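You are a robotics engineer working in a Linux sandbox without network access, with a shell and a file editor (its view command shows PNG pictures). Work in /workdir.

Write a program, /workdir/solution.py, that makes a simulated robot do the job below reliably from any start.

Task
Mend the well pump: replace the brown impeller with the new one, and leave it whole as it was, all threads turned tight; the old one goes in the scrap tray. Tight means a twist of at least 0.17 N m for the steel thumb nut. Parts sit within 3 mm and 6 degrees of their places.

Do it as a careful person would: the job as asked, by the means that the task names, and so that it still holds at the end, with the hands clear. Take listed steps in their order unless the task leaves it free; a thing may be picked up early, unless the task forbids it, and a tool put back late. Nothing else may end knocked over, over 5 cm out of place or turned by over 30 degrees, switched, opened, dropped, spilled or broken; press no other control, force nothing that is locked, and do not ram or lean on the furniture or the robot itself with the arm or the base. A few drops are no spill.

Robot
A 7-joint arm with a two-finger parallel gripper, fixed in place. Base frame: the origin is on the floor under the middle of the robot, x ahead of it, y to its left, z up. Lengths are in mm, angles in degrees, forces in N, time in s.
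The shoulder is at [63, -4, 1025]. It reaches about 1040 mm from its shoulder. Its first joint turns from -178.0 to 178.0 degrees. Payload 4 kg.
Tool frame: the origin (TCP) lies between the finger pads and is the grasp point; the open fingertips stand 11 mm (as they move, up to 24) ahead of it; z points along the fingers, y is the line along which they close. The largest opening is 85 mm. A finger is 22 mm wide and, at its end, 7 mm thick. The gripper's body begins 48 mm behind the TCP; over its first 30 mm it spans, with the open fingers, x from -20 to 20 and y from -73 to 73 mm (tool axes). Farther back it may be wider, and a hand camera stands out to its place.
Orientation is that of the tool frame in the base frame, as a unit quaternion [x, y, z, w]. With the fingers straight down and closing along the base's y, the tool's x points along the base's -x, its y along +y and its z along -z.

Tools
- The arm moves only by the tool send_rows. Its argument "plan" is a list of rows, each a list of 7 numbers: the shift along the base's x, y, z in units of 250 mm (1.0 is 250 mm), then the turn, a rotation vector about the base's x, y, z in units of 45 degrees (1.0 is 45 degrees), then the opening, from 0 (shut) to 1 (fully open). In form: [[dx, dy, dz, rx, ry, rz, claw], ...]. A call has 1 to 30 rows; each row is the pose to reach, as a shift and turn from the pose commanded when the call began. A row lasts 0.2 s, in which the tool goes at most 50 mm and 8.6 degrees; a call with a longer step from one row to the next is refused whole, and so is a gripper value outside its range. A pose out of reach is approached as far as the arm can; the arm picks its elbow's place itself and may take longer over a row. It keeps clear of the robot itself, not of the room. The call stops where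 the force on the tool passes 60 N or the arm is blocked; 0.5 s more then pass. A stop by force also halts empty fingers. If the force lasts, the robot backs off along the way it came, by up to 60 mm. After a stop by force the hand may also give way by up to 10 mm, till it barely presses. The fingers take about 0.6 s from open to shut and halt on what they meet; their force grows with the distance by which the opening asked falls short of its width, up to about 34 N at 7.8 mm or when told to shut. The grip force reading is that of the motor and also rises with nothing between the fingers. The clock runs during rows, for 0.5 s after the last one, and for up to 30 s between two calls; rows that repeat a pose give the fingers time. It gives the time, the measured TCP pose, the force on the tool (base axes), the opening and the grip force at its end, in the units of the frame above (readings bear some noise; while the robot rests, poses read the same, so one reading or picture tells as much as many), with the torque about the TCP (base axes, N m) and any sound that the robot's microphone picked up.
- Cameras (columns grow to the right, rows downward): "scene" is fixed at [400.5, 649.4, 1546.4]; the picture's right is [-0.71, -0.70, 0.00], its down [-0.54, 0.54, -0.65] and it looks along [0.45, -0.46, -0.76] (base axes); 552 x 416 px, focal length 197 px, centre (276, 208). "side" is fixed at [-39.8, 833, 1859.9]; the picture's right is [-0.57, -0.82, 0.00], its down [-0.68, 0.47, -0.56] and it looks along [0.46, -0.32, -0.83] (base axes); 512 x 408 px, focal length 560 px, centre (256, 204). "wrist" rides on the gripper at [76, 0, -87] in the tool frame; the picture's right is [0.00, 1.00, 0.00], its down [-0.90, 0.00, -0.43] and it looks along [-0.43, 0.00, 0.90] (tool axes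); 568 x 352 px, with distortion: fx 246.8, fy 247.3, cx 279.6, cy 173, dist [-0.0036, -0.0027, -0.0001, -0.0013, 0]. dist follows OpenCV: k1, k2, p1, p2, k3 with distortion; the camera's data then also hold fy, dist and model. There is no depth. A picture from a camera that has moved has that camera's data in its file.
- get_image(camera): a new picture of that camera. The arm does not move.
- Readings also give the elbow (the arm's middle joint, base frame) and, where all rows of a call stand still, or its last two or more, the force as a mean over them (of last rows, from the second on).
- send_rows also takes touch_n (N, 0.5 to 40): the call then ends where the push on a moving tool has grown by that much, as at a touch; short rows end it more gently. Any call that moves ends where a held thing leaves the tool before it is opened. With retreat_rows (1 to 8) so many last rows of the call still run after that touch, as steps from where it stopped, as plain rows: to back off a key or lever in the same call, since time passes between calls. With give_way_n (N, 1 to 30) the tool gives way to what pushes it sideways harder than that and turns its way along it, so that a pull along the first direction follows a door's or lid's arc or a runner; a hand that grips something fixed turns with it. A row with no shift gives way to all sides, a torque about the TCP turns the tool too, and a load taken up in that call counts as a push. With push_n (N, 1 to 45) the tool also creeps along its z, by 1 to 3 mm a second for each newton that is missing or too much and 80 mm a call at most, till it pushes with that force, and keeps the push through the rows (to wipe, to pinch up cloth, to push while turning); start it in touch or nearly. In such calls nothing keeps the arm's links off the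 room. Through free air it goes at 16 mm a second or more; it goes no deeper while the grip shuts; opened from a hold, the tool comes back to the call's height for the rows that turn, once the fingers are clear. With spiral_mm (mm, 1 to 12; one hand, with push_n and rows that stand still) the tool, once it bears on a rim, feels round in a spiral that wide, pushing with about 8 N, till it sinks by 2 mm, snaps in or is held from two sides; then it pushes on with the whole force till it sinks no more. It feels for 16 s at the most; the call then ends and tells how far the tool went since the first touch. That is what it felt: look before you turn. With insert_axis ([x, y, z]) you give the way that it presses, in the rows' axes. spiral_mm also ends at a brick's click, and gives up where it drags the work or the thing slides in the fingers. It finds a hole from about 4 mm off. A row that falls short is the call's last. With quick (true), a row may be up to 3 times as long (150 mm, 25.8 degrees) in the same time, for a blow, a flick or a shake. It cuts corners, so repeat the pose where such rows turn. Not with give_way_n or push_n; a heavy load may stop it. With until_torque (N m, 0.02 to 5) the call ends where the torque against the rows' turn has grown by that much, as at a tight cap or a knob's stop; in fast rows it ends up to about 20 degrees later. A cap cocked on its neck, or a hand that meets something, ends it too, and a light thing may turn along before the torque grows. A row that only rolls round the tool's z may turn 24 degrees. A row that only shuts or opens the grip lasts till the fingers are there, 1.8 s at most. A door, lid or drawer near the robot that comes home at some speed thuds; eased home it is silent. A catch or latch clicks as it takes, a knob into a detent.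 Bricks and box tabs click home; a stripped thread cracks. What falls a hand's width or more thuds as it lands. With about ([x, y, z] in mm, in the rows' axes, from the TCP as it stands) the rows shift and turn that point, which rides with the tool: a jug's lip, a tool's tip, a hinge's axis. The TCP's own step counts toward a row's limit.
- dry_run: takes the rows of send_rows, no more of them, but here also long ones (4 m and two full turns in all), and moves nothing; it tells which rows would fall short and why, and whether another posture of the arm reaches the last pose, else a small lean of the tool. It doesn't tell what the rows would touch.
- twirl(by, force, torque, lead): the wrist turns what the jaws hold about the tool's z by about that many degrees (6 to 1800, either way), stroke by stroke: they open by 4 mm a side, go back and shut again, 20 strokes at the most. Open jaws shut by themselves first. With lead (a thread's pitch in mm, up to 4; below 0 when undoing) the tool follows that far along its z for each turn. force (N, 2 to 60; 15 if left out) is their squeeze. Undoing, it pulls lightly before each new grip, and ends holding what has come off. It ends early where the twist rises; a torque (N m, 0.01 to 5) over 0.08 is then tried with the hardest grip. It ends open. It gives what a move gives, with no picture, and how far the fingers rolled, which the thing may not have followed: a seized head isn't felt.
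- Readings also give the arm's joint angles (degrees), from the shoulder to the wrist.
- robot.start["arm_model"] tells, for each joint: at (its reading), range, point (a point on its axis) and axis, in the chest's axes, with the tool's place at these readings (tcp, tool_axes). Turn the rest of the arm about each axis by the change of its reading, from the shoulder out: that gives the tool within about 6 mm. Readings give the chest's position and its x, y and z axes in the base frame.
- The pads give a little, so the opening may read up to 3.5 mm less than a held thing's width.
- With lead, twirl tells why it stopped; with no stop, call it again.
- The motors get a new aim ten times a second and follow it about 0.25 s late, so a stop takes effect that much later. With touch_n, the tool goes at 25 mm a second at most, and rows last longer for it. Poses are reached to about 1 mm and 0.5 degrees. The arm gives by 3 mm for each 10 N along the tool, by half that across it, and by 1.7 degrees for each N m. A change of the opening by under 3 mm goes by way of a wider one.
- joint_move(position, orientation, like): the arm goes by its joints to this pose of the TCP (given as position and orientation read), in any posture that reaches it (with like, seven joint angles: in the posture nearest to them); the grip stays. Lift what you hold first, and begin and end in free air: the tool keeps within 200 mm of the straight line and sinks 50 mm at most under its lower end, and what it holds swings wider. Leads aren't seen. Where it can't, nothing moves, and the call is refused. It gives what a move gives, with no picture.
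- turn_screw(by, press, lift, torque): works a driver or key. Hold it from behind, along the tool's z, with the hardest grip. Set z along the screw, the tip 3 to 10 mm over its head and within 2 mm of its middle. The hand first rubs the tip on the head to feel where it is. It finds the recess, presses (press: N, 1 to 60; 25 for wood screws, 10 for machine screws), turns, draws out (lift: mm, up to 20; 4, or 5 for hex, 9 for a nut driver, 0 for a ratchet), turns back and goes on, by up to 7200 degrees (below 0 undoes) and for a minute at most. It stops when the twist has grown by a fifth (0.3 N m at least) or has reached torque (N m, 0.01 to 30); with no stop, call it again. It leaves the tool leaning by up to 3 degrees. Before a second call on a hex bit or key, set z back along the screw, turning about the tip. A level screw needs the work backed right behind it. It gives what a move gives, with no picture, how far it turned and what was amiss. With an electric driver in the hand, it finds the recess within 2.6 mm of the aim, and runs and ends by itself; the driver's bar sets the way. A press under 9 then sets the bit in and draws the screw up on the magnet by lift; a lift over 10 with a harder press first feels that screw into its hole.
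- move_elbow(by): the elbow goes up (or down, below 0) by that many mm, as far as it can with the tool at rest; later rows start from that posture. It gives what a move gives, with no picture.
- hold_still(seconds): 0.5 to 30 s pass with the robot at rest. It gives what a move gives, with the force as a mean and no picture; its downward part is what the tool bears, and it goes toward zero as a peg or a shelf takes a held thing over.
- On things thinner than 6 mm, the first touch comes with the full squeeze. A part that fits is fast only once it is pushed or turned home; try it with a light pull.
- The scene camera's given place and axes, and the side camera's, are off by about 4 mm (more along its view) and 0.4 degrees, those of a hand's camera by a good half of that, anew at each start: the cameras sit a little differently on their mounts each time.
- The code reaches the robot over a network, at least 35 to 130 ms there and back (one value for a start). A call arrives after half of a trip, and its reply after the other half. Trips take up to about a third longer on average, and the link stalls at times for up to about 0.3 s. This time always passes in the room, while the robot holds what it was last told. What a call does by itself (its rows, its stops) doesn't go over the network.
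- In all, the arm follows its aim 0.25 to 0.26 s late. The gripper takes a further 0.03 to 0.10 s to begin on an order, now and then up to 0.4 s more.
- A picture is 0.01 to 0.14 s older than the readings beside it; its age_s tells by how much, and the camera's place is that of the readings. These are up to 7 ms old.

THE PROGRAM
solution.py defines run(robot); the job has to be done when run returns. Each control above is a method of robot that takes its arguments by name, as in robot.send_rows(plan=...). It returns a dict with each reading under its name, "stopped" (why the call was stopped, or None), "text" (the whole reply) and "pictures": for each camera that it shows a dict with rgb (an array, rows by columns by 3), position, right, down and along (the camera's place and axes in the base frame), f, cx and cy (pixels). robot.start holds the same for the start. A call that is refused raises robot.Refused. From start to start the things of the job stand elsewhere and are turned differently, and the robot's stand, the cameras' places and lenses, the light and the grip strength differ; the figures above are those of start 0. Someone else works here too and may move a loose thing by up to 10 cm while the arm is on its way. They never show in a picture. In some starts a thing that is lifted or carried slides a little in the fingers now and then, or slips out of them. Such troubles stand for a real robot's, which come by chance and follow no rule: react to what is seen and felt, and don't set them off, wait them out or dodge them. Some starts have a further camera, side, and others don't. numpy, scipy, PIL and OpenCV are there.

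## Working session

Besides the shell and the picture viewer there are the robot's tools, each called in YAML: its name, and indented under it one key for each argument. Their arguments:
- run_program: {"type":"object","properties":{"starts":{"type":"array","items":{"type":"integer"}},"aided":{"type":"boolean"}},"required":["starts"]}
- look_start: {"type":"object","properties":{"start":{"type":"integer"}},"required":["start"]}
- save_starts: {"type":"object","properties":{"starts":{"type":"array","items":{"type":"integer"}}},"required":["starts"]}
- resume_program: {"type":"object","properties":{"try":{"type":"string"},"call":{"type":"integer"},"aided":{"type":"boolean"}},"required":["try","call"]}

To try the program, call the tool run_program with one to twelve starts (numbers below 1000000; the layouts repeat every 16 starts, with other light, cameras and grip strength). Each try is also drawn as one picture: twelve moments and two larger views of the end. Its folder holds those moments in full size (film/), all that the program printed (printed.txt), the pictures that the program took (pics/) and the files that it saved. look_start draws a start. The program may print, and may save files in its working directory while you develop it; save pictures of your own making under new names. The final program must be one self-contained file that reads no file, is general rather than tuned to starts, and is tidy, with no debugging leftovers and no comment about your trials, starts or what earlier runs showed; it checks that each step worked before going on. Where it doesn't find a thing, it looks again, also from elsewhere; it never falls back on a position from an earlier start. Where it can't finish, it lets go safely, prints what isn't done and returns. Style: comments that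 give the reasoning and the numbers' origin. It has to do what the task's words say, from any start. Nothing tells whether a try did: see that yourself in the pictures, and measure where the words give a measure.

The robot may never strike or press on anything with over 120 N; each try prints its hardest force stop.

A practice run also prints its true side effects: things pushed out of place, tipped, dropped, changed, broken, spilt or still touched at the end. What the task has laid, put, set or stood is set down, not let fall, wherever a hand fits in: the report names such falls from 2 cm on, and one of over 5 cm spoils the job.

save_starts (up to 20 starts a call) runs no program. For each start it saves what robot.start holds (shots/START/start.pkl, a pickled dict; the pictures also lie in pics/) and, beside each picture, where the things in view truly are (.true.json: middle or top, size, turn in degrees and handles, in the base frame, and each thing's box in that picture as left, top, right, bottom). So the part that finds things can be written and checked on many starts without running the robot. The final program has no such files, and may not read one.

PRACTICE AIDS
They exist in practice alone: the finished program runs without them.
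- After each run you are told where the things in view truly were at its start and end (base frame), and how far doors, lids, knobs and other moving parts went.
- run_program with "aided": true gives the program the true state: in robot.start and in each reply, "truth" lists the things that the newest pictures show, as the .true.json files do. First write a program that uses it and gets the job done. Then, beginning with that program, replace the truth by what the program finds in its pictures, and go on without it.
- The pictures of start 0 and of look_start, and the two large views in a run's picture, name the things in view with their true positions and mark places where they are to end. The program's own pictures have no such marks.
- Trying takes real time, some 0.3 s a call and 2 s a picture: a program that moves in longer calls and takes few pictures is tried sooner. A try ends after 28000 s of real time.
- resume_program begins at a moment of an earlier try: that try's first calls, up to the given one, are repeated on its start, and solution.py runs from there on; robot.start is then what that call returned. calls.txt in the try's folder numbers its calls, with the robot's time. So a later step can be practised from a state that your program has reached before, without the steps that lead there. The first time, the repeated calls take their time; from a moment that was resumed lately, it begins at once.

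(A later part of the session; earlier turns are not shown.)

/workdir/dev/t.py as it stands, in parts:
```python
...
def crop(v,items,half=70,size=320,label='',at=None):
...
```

```bash
cd /workdir && sed -n 60,170p runs/041_start8008/calls.txt | cut -c1-170; ls runs/041_start8008/pics | tr '\n' ' '
```

```text
60 146.6 s send_rows
61 147.4 s send_rows
62 148.4 s send_rows
63 154.3 s send_rows
64 155.3 s send_rows
65 160.9 s send_rows
66 162.1 s send_rows
67 163.6 s send_rows
68 165.4 s send_rows
69 165.5 s get_image
70 167.3 s send_rows
71 169.7 s send_rows
72 172.5 s send_rows
73 173.4 s send_rows
74 174.8 s send_rows
75 177.3 s send_rows
76 181.8 s send_rows
77 185.2 s send_rows
78 185.4 s get_image
79 186.6 s send_rows
80 188.8 s send_rows
81 189.8 s send_rows
82 190.6 s send_rows
83 191.6 s send_rows
84 192.6 s send_rows
85 193.4 s send_rows
86 194.4 s send_rows
87 200.0 s send_rows
88 201.0 s send_rows
89 206.8 s send_rows
90 207.8 s send_rows
91 213.4 s send_rows
92 214.3 s send_rows
93 219.9 s send_rows
94 220.9 s send_rows
95 226.5 s send_rows
96 227.5 s send_rows
97 233.3 s send_rows
98 234.7 s send_rows
99 240.3 s send_rows
100 241.3 s send_rows
101 247.1 s send_rows
102 248.1 s send_rows
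103 253.7 s send_rows
104 254.7 s send_rows
105 260.7 s send_rows
106 261.7 s send_rows
107 267.2 s send_rows
108 268.2 s send_rows
109 274.0 s send_rows
110 275.0 s send_rows
111 280.6 s send_rows
112 281.8 s send_rows
113 282.6 s send_rows
114 284.0 s send_rows
115 289.8 s send_rows
116 290.8 s send_rows
117 296.5 s send_rows
118 297.7 s send_rows
119 299.1 s send_rows
120 300.7 s hold_still
121 302.5 s send_rows
122 305.0 s send_rows
123 305.1 s get_image
124 306.8 s send_rows
125 310.5 s send_rows
126 313.0 s send_rows
127 313.1 s get_image
128 314.7 s send_rows
129 318.5 s send_rows
130 320.9 s send_rows
131 321.0 s get_image
132 326.2 s send_rows
133 327.6 s send_rows
134 327.7 s get_image
135 331.9 s send_rows
136 332.0 s get_image
137 335.2 s send_rows
138 335.4 s get_image
139 340.1 s send_rows
140 340.2 s get_image
141 343.3 s send_rows
142 343.4 s get_image
143 347.8 s send_rows
144 347.8 s get_image
145 350.6 s send_rows
146 350.8 s get_image
147 355.7 s send_rows
148 357.4 s send_rows
149 357.6 s get_image
150 359.7 s send_rows
151 364.1 s send_rows
152 364.2 s get_image
153 367.9 s send_rows
154 367.9 s get_image
155 370.4 s send_rows
156 370.5 s get_image
157 375.4 s send_rows
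158 377.0 s send_rows
159 377.2 s get_image
160 379.2 s send_rows
161 383.6 s send_rows
162 383.8 s get_image
163 386.4 s send_rows
164 387.5 s send_rows
000_scene.json 000_scene.png 000_side.json 000_side.png 000_wrist.json 000_wrist.png 004_wrist.json 004_wrist.png 008_wrist.json 008_wrist.png 013_wrist.json 013_wrist.png 015_wrist.json 015_wrist.png 019_wrist.json 019_wrist.png 021_wrist.json 021_wrist.png 029_wrist.json 029_wrist.png 033_wrist.json 033_wrist.png 092_wrist.json 092_wrist.png 103_wrist.json 103_wrist.png 156_wrist.json 156_wrist.png 161_wrist.json 161_wrist.png 165_wrist.json 165_wrist.png 169_wrist.json 169_wrist.png 171_wrist.json 171_wrist.png 173_wrist.json 173_wrist.png 175_wrist.json 175_wrist.png 177_wrist.json 177_wrist.png 180_wrist.json 180_wrist.png 182_wrist.json 182_wrist.png 185_wrist.json 185_wrist.png 188_wrist.json 188_wrist.png 191_wrist.json 191_wrist.png 193_wrist.json 193_wrist.png 196_wrist.json 196_wrist.png 199_wrist.json 199_wrist.png 
```

View /workdir/runs/041_start8008/film.png

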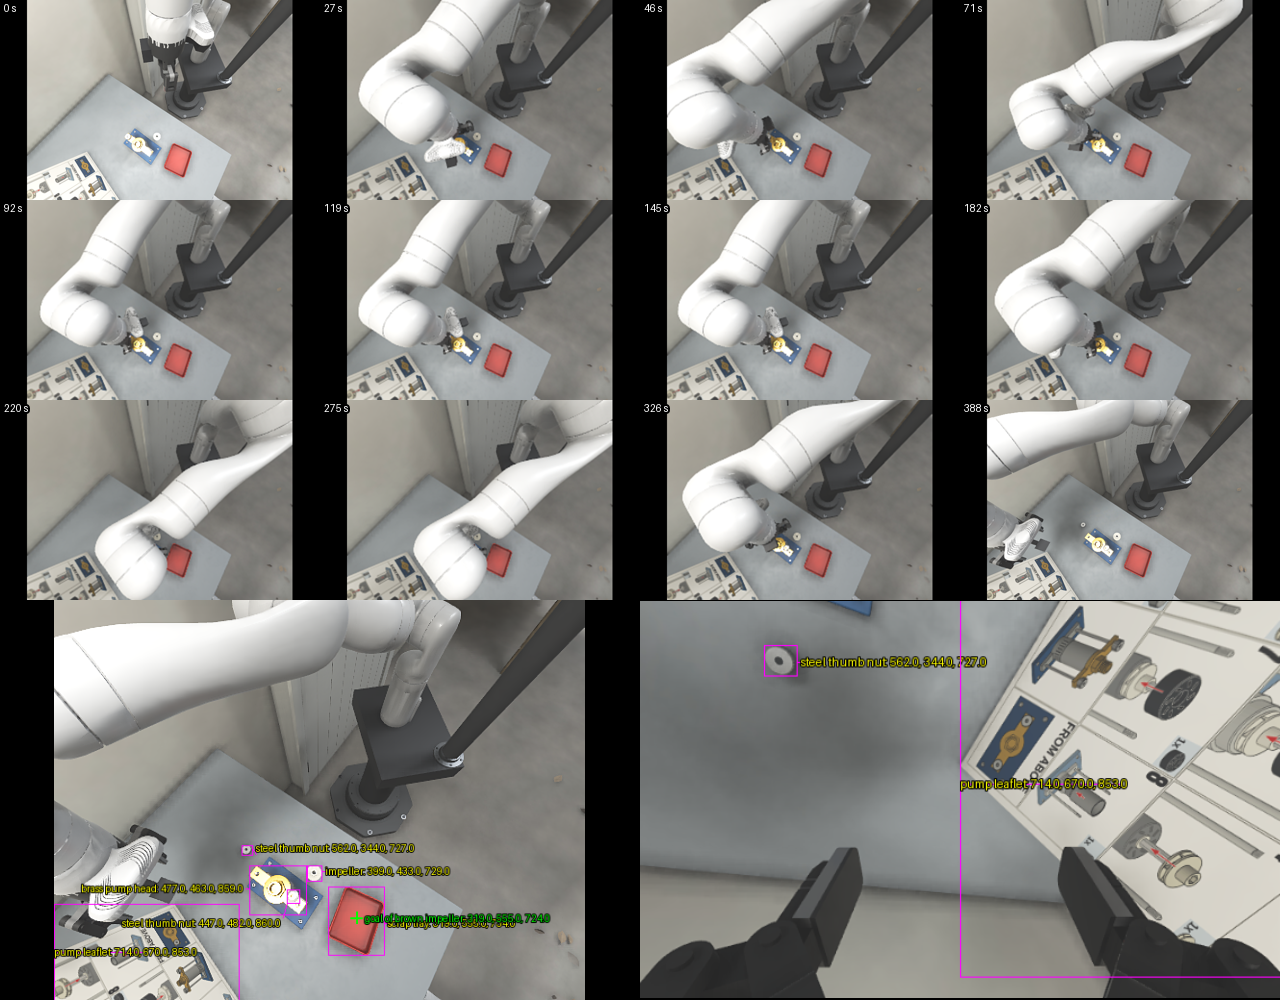

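```bash
cd /workdir && cat src/f_bench.py
```

```text
# ---------------------------------------------------------------- the table and what is on it

SURE = 0.5     # the match of a part that is in plain view; other things give under 0.45
LIKELY = 0.35  # will do where the part is expected, or where nothing better is found
GAPE = 14      # by which the fingers open wider than what they go round
HOVER = 45     # back from a grip: the part shows whole between the open fingers
ROOM = 400     # half the table's width; farther from the pump there may be walls
SWING = 38     # the same as an angle at the shoulder, which is about 500 mm from the table's near half


class Part:
    """A loose thing, and what is known of it. seat is its pose in the pump."""

    # The TCP's height over the underside in the plain grip from above, in which the tips end 2 to
    # 4 mm over whatever is under them. Then the waists (height, width) by which it can be held;
    # the plain grip is on the first.
    GRIPS = {NUT: (28, [(9.5, 23.5)]), HEAD: (46.5, [(28, 32), (45, 26), (16, 56)]), SLEEVE: (81, [(58, 54)]),
             DIFFUSER: (26, [(9, 46)]), IMPELLER: (33.5, [(14, 16), (4, 38)]), TRAY: (0, [(0, 0)])}
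    # The ways (tilt, roll about its own axis) in which it lies still on a plane, by its convex hull.
    RESTS = {NUT: [(0, 0), (42, 0), (90, 0), (180, 0)], SLEEVE: [(0, 0), (90, 0)],
             DIFFUSER: [(0, 0), (90, 0), (180, 0)], IMPELLER: [(0, 0), (90, 0), (138, 0), (180, 0)],
             HEAD: [(0, 0), (70, 90), (90, 90), (114, 90), (147, 0), (180, 0)]}

    def __init__(self, name, shape, seat=None, colour=None):
        self.name, self.shape, self.colour = name, shape, colour
        self.hold, self.waists = self.GRIPS[shape]
        self.width = self.waists[0][1]
        self.seat = self.pose = seat  # pose is None while it is carried or lost
        self.held = None              # its pose in the tool's axes
        self.gripped = self.width     # the opening that was read on it
        self.yaw = None               # the tool's yaw when it was taken from the pump
        self.laid_out = seat is None  # whether it stands where a person put it


class Bench:
    """A map of the table round the pump: where it is bare, and what stands on it."""

    def __init__(self, pump, hand):
        self.pump, self.hand, self.z = pump, hand, pump.place[2]
        self.grid = Grid(pump.place, 480, 4)
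        self.top = np.zeros(self.grid.x.shape, bool)  # the cells that are known to be table
        self.lumps = np.zeros(self.grid.x.shape, bool)  # those where something unknown lies
        self.tray = Part('scrap tray', TRAY)
        self.things = [self.tray]

    def solids(self, skip=None):
        """(shape, pose) of all that is known."""
        poses = [self.hand.pose * thing.held if thing is self.hand.load else thing.pose for thing in self.things]
        return [(BASE, self.pump)] + [(thing.shape, pose) for thing, pose in zip(self.things, poses)
                                      if pose and thing is not skip]

    def skins(self, skip=None):
        return np.vstack([pose(shape.cloud) for shape, pose in self.solids(skip)])

    def stands(self, skip=None):
        """How high the known things stand over each cell."""
        heights, points = np.zeros(self.top.shape), self.skins(skip)
        np.maximum.at(heights, self.grid.cells(points), points[:, 2] - self.z)
        return heights

    def table(self):
        """The cells of the table, with the gaps that things and their shadows leave filled in."""
        grid = self.grid
        return grid.away(grid.away(self.top | (self.stands(self.hand.load) > 0)) > 36) > 37

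    def past(self, mask):
        """How far each cell lies past the first one of the mask on the line from the robot to it."""
        grid, shoulder = self.grid, self.hand.shoulder
        sector = np.degrees(np.arctan2(grid.y - shoulder[1], grid.x - shoulder[0])).astype(int) % 360
        radius, first = grid.off(shoulder), np.full(360, 1e4)
        np.minimum.at(first, sector[mask], radius[mask])
        return radius - first[sector]

    def air(self):
        """The cells between the robot and the table."""
        table = self.table()
        past = self.past(table)
        return ~table & (past < 20) & (past > -1e3)

    def unknown(self):
        """How high something may stand over each cell that is neither table nor air. Next to the
        pump that is the leaflet, which leans away from the robot and rises by under 2 mm in each one."""
        air = self.air()
        unknown = ndimage.binary_opening(~self.table() & ~air, iterations=3)
        return np.where((self.grid.off(self.pump.place) > ROOM) & ~air, 1e3, unknown * (2 * self.past(unknown) + 5))

    def drawn_in(self, place):
        """The nearest place at which the hand has room to turn round. Its camera stands out by 110 mm,
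        and the elbow swings by 12 degrees as it turns."""
        out = (place - self.pump.place) * [1, 1, 0]
        place = place - out * max(0, 1 - (ROOM - 115) / (length(out) + 1e-9))
        aside = wrap(self.hand.bearing(place) - self.hand.bearing(self.pump.place))
        return Pose(place).turned(spin((np.clip(aside, 12 - SWING, SWING - 12) - aside) * UP), self.hand.shoulder).place

    def overswing(self, tool):
        """By how many degrees the elbow, on the way to this pose, leaves the room that is known to be
        free: close to the shoulder, toward the pump, and toward the things put out for the robot."""
        hand = self.hand
        elbows = hand.elbows(tool, max(tool.place[2], self.z + 180))
        if elbows is None:
            return math.inf
        ahead = upright(hand.shoulder, hand.bearing(self.pump.place)).inverse()
        laid_out = [heading(ahead(thing.pose.place)) for thing in self.things if thing.pose and thing.laid_out]
        left, right = (max([SWING] + [side * angle + 12 for angle in laid_out]) for side in (1, -1))
        return max([0] + [max(heading(elbow) - left, -right - heading(elbow))
                          for elbow in ahead(elbows[len(elbows) // 3:]) if abs(elbow[1]) > 150])

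    def floors(self):
        """The level grounds over the table: (their cells, how far outside; height; colour)."""
        floors = [(self.grid.outside(self.pump, *PLATE[:2]), PLATE[2], 'blue')]
        if self.tray.pose:
            floors.append((self.grid.outside(self.tray.pose, *TRAY_SIZE) + 3, TRAY_FLOOR, 'red'))
        return floors

    def grounds(self, place):
        """The places under this one on which a thing may lie; two of them near a floor's edge."""
        gaps = [(outside[self.grid.cells(place)], height) for outside, height, _ in self.floors()]
        heights = [height for gap, height in gaps if gap < 15] + [0] * all(gap > -15 for gap, _ in gaps)
        return [np.array([*place[:2], self.z + height]) for height in heights]

    # ------------------------------------------------------------ keeping the map up

    def in_sight(self, view):
        """The cells that the unknown can't hide from this view."""
        sight = np.linspace(self.grid.at(self.z), view.camera.place, 12)[1:-1]
        return (self.unknown()[self.grid.cells(sight)] < sight[..., 2] - self.z).all(0)

    def chart(self, view):
        """Enter the bare table that the view shows, and the lumps: on the table whatever has sharp
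        edges, which shadows have not, and on the plate or in the tray whatever has another colour."""
        grid = self.grid
        view.cover(self.skins())
        gap = grid.outside(self.pump, *PLATE[:2])
        seeds = (grid.away(~self.top) > 20) & self.in_sight(view) if self.top.any() else (gap > 15) & (gap < 70)
        bare = view.bare(grid.at(self.z)[seeds])
        self.top |= ndimage.binary_opening(pick(bare, view.pixels(grid.at(self.z))) > 0.5, iterations=2)
        sharp = cv2.dilate(ramp(np.sqrt(view.slopes[..., 0] + view.slopes[..., 2]), 0.03, 0.06), np.ones((9, 9)))
        points = grid.at(self.z + 8)
        strange = pick(sharp * (1 - bare), view.pixels(points))
        seen = view.shows(points) & (pick(cv2.dilate(view.nearness, np.ones((9, 9))), view.pixels(points)) == 0)
        for outside, height, colour in self.floors():
            points, inside = grid.at(self.z + height), outside < -3
            strange[inside] = 1 - pick(view.tint(colour), view.pixels(points))[inside]
            seen[inside] = (view.shows(points) & (grid.away(self.stands() > height + 4) > 4))[inside]
        seen = ndimage.binary_erosion(seen & self.in_sight(view))
        seen &= (grid.away(~self.table()) > 10) & (grid.off(self.pump.place) < ROOM - 15)
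        self.lumps[seen] = (ndimage.uniform_filter(strange * seen, 3) > 0.8)[seen]

    def lump_places(self, near):
        """The middles of the lumps, the nearest first. Even a nut covers ten cells."""
        labels, count = ndimage.label(ndimage.binary_dilation(self.lumps, iterations=2))
        lumps = [self.grid.at(self.z)[self.lumps & (labels == k + 1)] for k in range(count)]
        places = [cells.mean(0) for cells in lumps if len(cells) > 4]
        return sorted(places, key=lambda place: length((place - near)[:2]))

    def lump_at(self, place, otherwise=None):
        """The middle of the lump that is at this place."""
        return next((lump for lump in self.lump_places(place) if length(lump - place) < 40), otherwise)

    def enter(self, part, pose):
        """The part is known to be there, so it is no lump any more."""
        part.pose = pose
        self.lumps[self.grid.off(pose(part.shape.middle)) < part.shape.radius + 0.6 * part.shape.height] = False

    def take_stock(self, view):
        """Bring the map up to date. If a loose thing is seen to have gone from its place and a lump
        nearby looks like it, someone has moved it."""
        self.track_tray(view)
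        self.chart(view)
        for thing in self.things[1:]:
            if thing.pose and thing.pose is not thing.seat and thing.pose.tilt < 8:
                view.cover(self.skins(thing))
                if view.shows(thing.pose(thing.shape.rims)).mean() > 0.8 and self.check(thing, view)[0] < LIKELY:
                    score, pose = self.find(thing, view, thing.pose.place, 130)
                    if score > SURE:
                        self.enter(thing, pose)

    # ------------------------------------------------------------ telling things

    def redness(self, view, pose):
        """How much of a tray at this pose is red in the view; None if too little of it shows."""
        view.cover(self.skins(self.tray))
        points = pose(TRAY.cloud[::5])
        shown = view.shows(points)
        return pick(view.tint('red'), view.pixels(points[shown])).mean() if shown.mean() > 0.4 else None

    def track_tray(self, view):
        """Look for the red oblong, unless it is where it was. Tells whether the view shows it."""
        grid, tray = self.grid, self.tray
        before = tray.pose and self.redness(view, tray.pose)
        if before and before > 0.85:
            return True
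        red = pick(view.tint('red'), view.pixels(grid.at(self.z + TRAY.height - 8)))
        scores = {yaw: cv2.filter2D(red, -1, grid.stamp(yaw, *TRAY_SIZE) - grid.stamp(yaw, *TRAY_SIZE, rim=8))
                  for yaw in range(0, 180, 6)}
        score, yaw = best((score.max(), yaw) for yaw, score in scores.items())
        if score > 0.6:
            view.cover(self.skins(tray))
            turns = [upright(grid.place(scores[yaw].argmax(), self.z), yaw + turn + across)
                     for turn in range(-8, 9, 2) for across in (0, 90)]
            pose = fit([view], TRAY, search([view], TRAY, turns, lattice(2, 20, 20, 0), True)[1], [2, 2, 0, 0, 0, 2])
            gain = match([view], TRAY, pose) - (match([view], TRAY, tray.pose) if tray.pose else 0)
            if (self.redness(view, pose) or 0) > 0.8 and gain > 0.1:
                tray.pose = pose
                return True
        return (before or 0) > 0.7

    def looks_like(self, part, view, pose):
        """Whether the thing at this pose has the part's colour."""
        points = pose(part.shape.cloud)
        points = points[view.shows(points)]
        if len(points) < 20:
            return False
        pixels = view.pixels(points)
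        if part.colour == 'brass' and pick(view.glare, pixels).mean() > 0.3:  # it mirrors the lamp
            return True
        for colour in ('brown', 'brass', 'red', 'blue'):
            if (pick(view.tint(colour), pixels).mean() > 0.4) != (colour == part.colour):
                return False
        table = self.grid.at(self.z)[self.top & (self.grid.off(pose.place) < 200)]
        table = pick(view.rgb, view.pixels(table[view.shows(table)]))
        shade = np.median(pick(view.rgb, pixels)) / np.median(table) if len(table) else 1
        # Black plastic that catches the light is nearly as pale as the table; a white face that
        # stands on edge, out of the light, is two thirds as pale.
        return {'white': shade > (0.5 if 25 < pose.tilt < 155 else 0.75), 'black': shade < 0.9}.get(part.colour, True)

    def judge(self, part, views, pose):
        """(match, pose); the match is void if the colour is wrong in every view. A nut on its side
        mirrors the table in its faces, so a quarter of its outline never shows."""
        score = match(views, part.shape, pose) / (0.75 if part.shape is NUT and 60 < pose.tilt < 120 else 1)
        return score * any(self.looks_like(part, view, pose) for view in views), pose

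    def likeliest(self, part, views, found):
        """Of (match, pose) pairs, the one that explains the most. A plain outline matches well where
        a richer one belongs, so each point counts by how much it matches better than chance."""
        def evidence(score, pose):
            # What stands in another thing's place is that thing; off the table it is a drawing in the leaflet.
            if not self.table()[self.grid.cells(pose(part.shape.middle))]:
                return -math.inf
            inside = min(np.quantile(solid.distance((place.inverse() * pose)(part.shape.cloud)), 0.1)
                         for solid, place in self.solids(part))
            points = sum(view.shows(view.outline(part.shape, pose)[0]).sum() for view in views)
            return (score - 0.3) * points if inside > -1.5 or pose is part.seat else -math.inf

        weight, one = best((evidence(*one), one) for one in found if one[0] > 0.3)
        return one if weight > 0 else (0.0, None)

    def check(self, part, view, reach=4):
        """(match, pose) of the part, close to where it is thought to be. One view can't tell its height."""
        shape, yaws = part.shape, (-4, -2, 0, 2, 4) if part.shape is HEAD or 8 < part.pose.tilt < 172 else (0,)

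        def near(pose):
            poses = [pose.turned(spin(yaw * UP), pose(shape.middle)) for yaw in yaws]
            _, pose = search([view], shape, poses, lattice(1, reach, reach, 0))
            return self.judge(part, [view], fit([view], shape, pose, [1.5, 1.5, 0, 0, 0, 2 * (len(yaws) > 1)]))

        found = near(part.pose)
        # A diffuser's rim is the same either way up. Its hole and its hollow add 0.05 to 0.3 to the right match.
        if shape is DIFFUSER and part.pose is not part.seat:
            score, pose = near(shape.flipped(part.pose))
            found = best([found, (score - 0.02, pose)])
        return found

    def find(self, part, view, near, reach):
        """The best (match, pose) for the part standing upright, among the lumps within reach of a place."""
        view.cover(self.skins(part))
        return best(self.lying(part, [view], self.grounds(place), [(0, 0)]) for place in self.lump_places(near)
                    if length((place - near)[:2]) < reach)

    def lying(self, part, views, grounds, rests):
        """The best (match, pose) for the part in one of these rests, about one of these places."""
        shape, found = part.shape, []
        size = max(shape.radius, shape.height / 2)
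        reach = 10 + max(min(shape.radius, 28), shape.height / 2)  # a lump may be just one end of it
        for (tilt, roll), ground in itertools.product(rests, grounds):
            # From one yaw to the next, the part's far end moves by 6 mm at most.
            yaws = np.arange(0, 360 if tilt % 180 else 180 if shape is HEAD else 1, min(15, math.degrees(6 / size)))
            poses = [shape.resting(spin(yaw * UP) * spin(0, tilt, 0) * spin(roll * UP), ground) for yaw in yaws]
            _, pose = search(views, shape, poses, lattice(2.5, reach, reach, 0), True)
            if shape is HEAD and roll:  # on its round parts it rolls till either ear is down
                rolled = [pose * upright([0, 0, 0], angle) for angle in range(-12, 13, 2)]
                _, pose = search(views, shape, rolled, lattice(1.5, 3, 3, 0), True)
            if shape is NUT:  # too small for the rough search to tell which way it points
                poses = [one.shifted(pose(shape.middle) - one(shape.middle)) for one in poses]
                _, pose = search(views, shape, poses, lattice(1, 6, 6, 0))
            for pose in [pose] + [shape.flipped(pose)] * (shape is DIFFUSER and tilt == 90):
                pose = fit(views, shape, pose, [2, 2, 0, 0, 0, 5 * (len(yaws) > 1)], rough=shape is not NUT)
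                found += [self.judge(part, views, pose)]
                if len(views) > 1:  # it may lie askew, against or on something
                    score, pose = self.judge(part, views, self.freed(part, views, pose))
                    found += [(score - 0.05, pose)]
        return self.likeliest(part, views, found)

    def freed(self, part, views, pose):
        """The pose after a fit in which it may shift and tip any way."""
        spread = [3, 3, 3, 10, 10, 5 * (part.shape is HEAD)]
        return fit(views, part.shape, pose, spread, pose.turn, rough=True)

    def perched(self, part, views):
        """The best (match, pose) for the part in its seat, on the shaft or a rod, or on top of what is on them."""
        shape, found = part.shape, [self.judge(part, views, part.seat)]
        if found[0][0] > SURE and shape is not NUT:
            return found[0]
        if shape is NUT:
            ears = [self.pump([u, 0, NUT_SEAT]) for u in (-40, 40)]
            found = [self.lying(part, views, ears, Part.RESTS[NUT])]
            feet = [[u, 0, NUT_SEAT] for u in (-ROD_SPAN, ROD_SPAN)] + [[0, 0, HEAD_SEAT + HEAD.height - 6]]
        else:
            feet = [[0, 0, part.seat.place[2] - self.z]]
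            feet += [[u, 0, 20] for u in (-ROD_SPAN, ROD_SPAN) if shape is not HEAD]
        tips = [spin(0, 0, 0)] + [spin(tilt * level(way)) for tilt in (12, 25, 40) for way in range(0, 360, 45)]
        yaws = (0, -8, 8, -20, 20) if shape is HEAD else (0,)
        for u, _, low in feet:
            for height in np.arange(low, max(ROD_TOP + 5, low + 1), 20) + 9:
                middle = self.pump([u, 0, height]) + shape.middle
                poses = [upright(middle - shape.middle, self.pump.yaw + yaw).turned(tip, middle)
                         for tip in tips for yaw in yaws]
                _, pose = search(views, shape, poses, lattice(2.5, 15, 15, 10), True)
                for pose in [pose] + [shape.flipped(pose)] * (shape in (NUT, DIFFUSER)):
                    found += [self.judge(part, views, self.freed(part, views, pose))]
        return self.likeliest(part, views, found)

    def in_hand(self, part, view):
        """How the part sits in the fingers: as it was gripped, or slid down between the pads, or,
        if neither matches, swung about them too."""
        tool, shape = view.tool, part.shape
        was = tool * part.held

        def fitted(poses, shifts, handicap):
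            pose = fit([view], shape, search([view], shape, poses, shifts)[1],
                       [0.4, 0.3, 3, 0.5, 1, 2 * (shape is HEAD)], tool.turn)
            return match([view], shape, pose) - handicap, pose

        found = [fitted([was], np.zeros((1, 3)), 0), fitted([was], lattice(0.5, 0, 0, 15), 0.05)]
        if best(found)[0] < LIKELY + 0.05:
            pads = tool([0, 0, fingertip(view.opening) - 6])
            swung = [was.turned(spin(tool.turn.apply([0, angle, 0])), pads) for angle in range(-28, 29, 4)]
            found.append(fitted(swung, tool.turn.apply(lattice(1, 5, 0, 15)), 0.15))
        _, pose = best(found)
        yaw = 0.0
        if shape is IMPELLER:  # turn it to where the flats of its six-sided bore show
            top = Pose((IMPELLER.height - HUB.height) * UP)
            hubs = [pose * upright(top.place, yaw) for yaw in range(-30, 30, 2)]
            yaw = (pose.inverse() * search([view], HUB, hubs, lattice(0.4, 0.8, 0.8, 0))[1]).yaw
        # One view is good to about 1 mm and 2 degrees; within that, the grip itself tells better.
        if length(pose.place - was.place) < 2 and between(pose.axis, was.axis) < 3.5:
            pose = was
        return tool.inverse() * pose * upright([0, 0, 0], yaw)
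```

```bash
cd /workdir && python - <<'EOF'
from PIL import Image
ims=[Image.open(f'runs/041_start8008/pics/{n}_wrist.png').convert('RGB') for n in (156,161,165,103)]
out=Image.new('RGB',(1400,1000))
for k,im in enumerate(ims):
    out.paste(im.crop((160,40,440,240)).resize((700,500),Image.LANCZOS),(k%2*700,k//2*500))
out.save('/tmp/m.png')
EOF
cat dev/t.py; cat src/z_dev.py; ls dev
```

```text
import sys,glob,pickle,time,json,numpy as np,cv2
from scipy.spatial.transform import Rotation
for _f in sorted(glob.glob('/workdir/src/[a-y]_*.py')): exec(compile(open(_f).read(),_f,'exec'))
np.set_printoptions(suppress=True,precision=2,linewidth=200)
def ld(f,mount=np.zeros(6)):
    r=pickle.load(open(f,'rb')); a=r.get('arm'); p=r['pictures']['wrist']
    if a: tool=Pose(a['position'],Rotation.from_quat(a['orientation'])); op=a['opening']
    else: tool=None; op=85
    v=View(p,mount,tool,op); v.truth=r.get('truth'); v.raw=p['rgb']; v.arm=a; v.file=f
    if tool is None:
        c=Pose([76,0,-87],Rotation.from_matrix(np.array([[0,1,0],[-.9,0,-.43],[-.43,0,.9]]).T)); v.tool=v.told*c.inverse()
    return v
def truth(k):
    T={}
    for f in glob.glob(f'/workdir/shots/{k%16}/pics/*.true.json'):
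        j=json.load(open(f)); j=j if isinstance(j,list) else j.get('things',j.get('truth'))
        for t in j: T.setdefault(t['name'],t)
    return T
def sheet(ims,cols=4,out='/tmp/m.png'):
    ims=list(ims)
    while len(ims)%cols: ims.append(ims[0]*0)
    cv2.imwrite(out,np.vstack([np.hstack(ims[i:i+cols]) for i in range(0,len(ims),cols)])[...,::-1])
def crop(v,items,half=70,size=320,label='',at=None):
    if at is None: at=items[0][1]([0,0,items[0][0].height/2])
    c=v.pixels(at); s=size/(2*half)
    M=np.array([[-s,0,size/2+s*c[0]],[0,-s,size/2+s*c[1]]])
    im=cv2.warpAffine(v.raw,M,(size,size),flags=cv2.INTER_CUBIC)
    for shape,pose in items:
        pts,n=v.outline(shape,pose); sh=v.shows(pts)
        for p,ok in zip(v.pixels(pts)@M[:,:2].T+M[:,2],sh):
            x,y=int(round(p[0])),int(round(p[1]))
            if 0<=x<size and 0<=y<size: im[y:y+2,x:x+2]=(0,255,0) if ok else (255,0,255)
    cv2.putText(im,label,(3,12),0,.4,(255,255,0)); return im
def unq(x): return None if x is None else Pose(x[0],Rotation.from_quat(x[1]))
SH={'nut':NUT,'head':HEAD,'sleeve':SLEEVE,'diffuser':DIFFUSER,'impeller':IMPELLER,'new impeller':IMPELLER,'scrap tray':TRAY}
class _Rb: pass
def state(f):
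    """view, bench, part as they were when the picture was taken"""
    r=pickle.load(open(f,'rb')); v=ld(f,r['mount']); v.stack=r['stack']
    if 'pump' not in r: return v,None,None
    rb=_Rb(); rb.start=pickle.load(open('/workdir/shots/0/start.pkl','rb')); H=Hand(rb); H.now=r['arm']; H.aim=H.pose
    B=Bench(unq(r['pump']),H); B.top=np.unpackbits(r['top'])[:B.top.size].reshape(B.top.shape)>0
    B.things=[]
    if 'lumps' in r: B.lumps=np.unpackbits(r['lumps'])[:B.top.size].reshape(B.top.shape)>0
    for n,c,p,s,h,l in r['things']:
        t=Part(n,SH[n],unq(s),c); t.laid_out=n=='scrap tray' or (n=='new impeller' and s is None); t.pose=unq(p); t.held=unq(h); B.things.append(t)
        if t.pose and t.seat and length(t.pose.place-t.seat.place)<1e-6: t.pose=t.seat
        if l: H.load=t; t.gripped=H.opening
        if n=='scrap tray': B.tray=t
    part=None if r['part'] is None else B.things[r['part']]
    B.things.sort(key=lambda t:t is not B.tray); v.cover(B.skins(part)); return v,B,part
def nearest_truth(v,place,key=''):
    T=[t for t in v.truth or [] if 'centre' in t and key in t['name']]
    return min(T,key=lambda t:length(np.array(t['centre'])-place)) if T else None


# ======== development logging (not part of the final program)
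import pickle, sys, time, traceback
np.set_printoptions(suppress=True, precision=2, linewidth=250)
def _log(*a): print(*a, file=open('log.txt', 'a'))
def _stack():
    f, names = sys._getframe(2), []
    while f:
        if isinstance(f.f_locals.get('self'), (Job, Hand)) and not f.f_code.co_name.startswith(('_', '<')): names.append(f.f_code.co_name)
        f = f.f_back
    return [n for n in names[::-1] if n not in ('run', 'strip', 'carry')]
_SKIP = ('time', 'position', 'orientation', 'ft_', 'opening', 'grip_force', 'joint angles', 'elbow', 'chest', 'joints allow', 'truth', 'stopped', 'mean force', 'stops so far')
class _Robot:
    def __init__(s, r): s.r, s.start, s.Refused, s.n, s.calls, s.now = r, r.start, r.Refused, 0, 0, r.start
    fate, rng = {}, None
    def inject(s, job, st, kw):
        part, hand = job.hand.load, job.hand
        if s.rng is None: s.rng = np.random.default_rng(int(np.asarray(s.start['pictures']['wrist']['rgb']).sum()) + int(100 * _P))
        if not part or part.pose or 'travel' not in st or 'fetch' in st: return
        key = (id(part), 'lower_onto' in st)
        if key not in s.fate: s.fate[key] = [s.rng.integers(0, 2) if s.rng.random() < _P else -1]
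        plan = [list(x) for x in kw['plan']]; wide = min((hand.opening + 14) / 85, 1)
        if _MODE == 'drop':
            if len(plan) < 4: return
            s.fate[key][0] -= 1
            if s.fate[key][0] != -1: return
            k = s.rng.integers(1, len(plan) - 1); plan = plan[:k + 2]
            for row in plan[k:]: row[6] = wide
            s.r.send_rows(plan=plan); s.calls += 1
        else:
            if s.fate[key][0] < 0 or 'set_down' not in st or 'scrap' in st: return
            s.fate[key][0] = -1; angle = s.rng.uniform(45, 95); y = hand.pose.turn.apply([0, 1, 0])
            way = [[0, 0, 0, *(y * angle * t / 45), 0] for t in np.linspace(0, 1, 14)[1:]]
            drop = max(0, hand.pose.place[2] - job.bench.z - 130) / 250
            s.r.send_rows(plan=[[0, 0, -drop * t, *w[3:]] for t, w in zip(np.linspace(0, 1, 14)[1:], way)])
            s.r.send_rows(plan=[[0, 0, 0, 0, 0, 0, 1]] * 3)
            s.r.send_rows(plan=[[0, 0, drop * t, *(-np.array(w[3:6])), 1] for t, w in zip(np.linspace(0, 1, 14)[1:], way)]); s.calls += 3
        r = dict(s.r.send_rows(plan=[[0, 0, 0, 0, 0, 0, 0]])); r['stopped'] = 'injected'
        _log('  == INJECT', part.name, 'pump-rel', job.bench.pump.inverse()(r['position']))
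        return r
    def __getattr__(s, name):
        def call(**kw):
            st = _stack(); job = _Robot.job
            r = (name == 'send_rows' and _MODE in ('drop', 'tumble') and s.inject(job, st, kw)) or getattr(s.r, name)(**kw); s.calls += 1
            if name == 'get_image':
                d = dict(r); d['arm'] = {k: v for k, v in s.now.items() if k not in ('pictures', 'truth')}; d['mount'] = job.hand.mount.copy(); d['stack'] = st
                pq = lambda p: None if p is None else (p.place, p.turn.as_quat())
                if job.bench:
                    d['pump'] = pq(job.bench.pump); d['top'] = np.packbits(job.bench.top); d['lumps'] = np.packbits(job.bench.lumps)
                    d['things'] = [(t.name, t.colour, pq(t.pose), pq(t.seat), pq(t.held), t is job.hand.load) for t in job.bench.things]
                f, part = sys._getframe(1), None
                while f and part is None: part = f.f_locals.get('part'); f = f.f_back
                d['part'] = job.bench.things.index(part) if job.bench and part in job.bench.things else None
                tag = [n for n in st if n not in ('look',)]
                fn = f"{s.n:03d}_{tag[-1] if tag else ''}_{part.name.replace(' ', '') if part else ''}.pkl"; s.n += 1
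                pickle.dump(d, open(fn, 'wb')); _log(f'#{s.calls} PIC', fn)
                s.truth = r.get('truth') or []
            else:
                s.now = r; t = Pose(r['position'], Rotation.from_quat(r['orientation']))
                _log(f'#{s.calls}', '>'.join(st[:-1] if name == 'send_rows' else st), f"t{r['time']:.0f}", r['position'], f"y{facing(t):.1f} l{180 - t.tilt:.1f}", *(['J', r['joint angles']] if 'survey' in st else []), 'F', r['ft_force'], 'Tz', r['ft_torque'][2], 'op', r['opening'],
                     {k: v for k, v in kw.items() if k != 'plan'} or '', (r['stopped'] or '').split('; the comm')[0])
                if 'stops so far' in r['text'] and r['text'].split('stops so far')[1][:40] != getattr(_Robot, 'hard', ''): _Robot.hard = r['text'].split('stops so far')[1][:40]; _log('  !! HARD', _Robot.hard.split(chr(10))[0])
                for x in r['text'].split('\n'):
                    if not x.startswith(_SKIP): _log('    |', x)
            return r
        return call
def _short(x):
    if isinstance(x, Pose): return f'P({x.place} yaw {x.yaw:.1f} tilt {x.tilt:.1f})'
    if isinstance(x, (tuple, list)): return '(' + ', '.join(_short(i) for i in x) + ')'
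    if isinstance(x, (float, np.floating)): return f'{x:.2f}'
    if isinstance(x, Part): return x.name
    return '' if isinstance(x, View) else str(x)
def _trace(owner, name):
    fn = owner[name] if isinstance(owner, dict) else getattr(owner, name)
    def g(*a, **k):
        parts = [x for x in a if isinstance(x, Part)] or ([a[0].part] if isinstance(a[0], Room) else [])
        before = parts[0].held if parts else None
        caller = sys._getframe(1).f_code.co_name
        t0 = time.process_time()
        try: r = fn(*a, **k)
        except Exception as e:
            _log('  !!', name, _short(parts), repr(e)); raise
        if (name == 'check' and caller == 'take_stock' and r[0] >= LIKELY) or (name == 'lying' and caller != 'sightings'): return r
        t0 = time.process_time() - t0
        if name == 'seek':
            part = parts[0]; mid = part.pose(part.shape.middle)
            T = [t for t in getattr(a[0].robot, 'truth', []) if 'centre' in t and part.name.split()[-1] in t['name']]
            t = min(T, key=lambda t: length(t['centre'] - mid)) if T else None
            _log('  == SEEK', part.name, 'pump-rel', a[0].bench.pump.inverse()(mid), f'tilt {part.pose.tilt:.0f}', t and ('err', t['centre'] - mid, 'true tilt', t['tilt'])); return r
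        _log('  ==', name, _short(parts), '->', _short(r), *(['was', _short(before)] if name == 'in_hand' else []), f'[{t0:.0f}s]' if t0 > 2 else '', caller if name in ('check', 'find') else '')
        return r
    if isinstance(owner, dict): owner[name] = g
    else: setattr(owner, name, g)
for _n in ('spot_pump', 'calibrate'): _trace(globals(), _n)
for _n in ('grip', 'set_down', 'lower_onto', 'tighten', 'pulls_free', 'seek', 'touch', 'refit', 'screw_on', 'scrap'): _trace(Job, _n)
for _n in ('find', 'check', 'lying', 'perched', 'in_hand'): _trace(Bench, _n)
for _n in ('parking', 'any_grip'): _trace(Room, _n)
_init, _run = Job.__init__, run
def _init2(self, robot): _Robot.job = self; _init(self, robot)
Job.__init__ = _init2
def run(robot):
    try: _run(_Robot(robot))
    except Exception: print(traceback.format_exc()[-900:]); _log(traceback.format_exc())

_park, _stance = Job.park, stance
def _anti(part, held, opening):
    down = hand_down(np.zeros(3), 0).turn
    def option(turn):
        tool = part.shape.resting(turn * held.turn, np.zeros(3)) * held.inverse(); drop = max(0, -lowest(tool, opening))
        return 180 - (tool * held).tilt + 3 * drop, tool.shifted((drop + 0.01) * UP)
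    return min((option(down * spin(0, a, 0)) for a in range(-45, 61, 5)), key=lambda o: o[0])
def _park2(self, part):
    global stance
    r = _park(self, part)
    if _MODE == 'flip' and sys._getframe(1).f_code.co_name == '<lambda>' and part.name in _P and part is not self.nuts[0]:
        for lie in range(_P[part.name]):
            _log('  == LIE', lie)
            if part.shape is HEAD:
                stance = _anti
                plain = Room(self.bench, part).plain_grip()
                goal, width = (plain, part.width) if plain else Room(self.bench, part).any_grip()
            else:
                part.pose = part.pose * Pose(part.shape.height * UP, spin(180, 0, 0))
                goal, width = Room(self.bench, part).any_grip()
            self.travel(goal * Pose(-HOVER * UP), width + GAPE)
            if self.grip(part, part.pose, goal, width): _park(self, part)
            stance = _stance
        _log('  == TRUE')
        self.carry(part, lambda part: _park(self, part))
        if part.name == list(_P)[-1]: raise Failed('end of test')
    return r
Job.park = _park2

_pushed = set()
def _unless(fn):
    return lambda self: None if _MODE == 'push' and id(self.part) not in _pushed else fn(self)
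Room.plain_grip, Room.any_grip = _unless(Room.plain_grip), _unless(Room.any_grip)
_push = Job.push
def _push2(self, part, start, shift):
    _pushed.add(id(part)); _log('  == PUSH', part.name, part.pose(part.shape.middle), 'from', start.place, 'by', shift)
    return _push(self, part, start, shift)
Job.push = _push2

_survey, _spot, _spots = Job.survey, spot_pump, []
def _survey2(self):
    _survey(self)
    if _MODE in ('survey', 'blind'):
        print('joints', self.hand.now['joint angles'], 'pump', self.bench.pump.place, 'new', self.new.pose.place); self.left = ['-']; raise Failed('end of test')
Job.survey = _survey2
def spot_pump(*a):
    _spots.append(1); r = _spot(*a)
    return (0.0, r[1]) if _MODE == 'blind' and len(_spots) <= _P else r
arm.py
ed.py
ends.py
ev.sh
final_v1.py
final_v2.py
final_v3.py
lg.sh
lib0.py
lib1.py
mont.py
t.py
vis0.py
```

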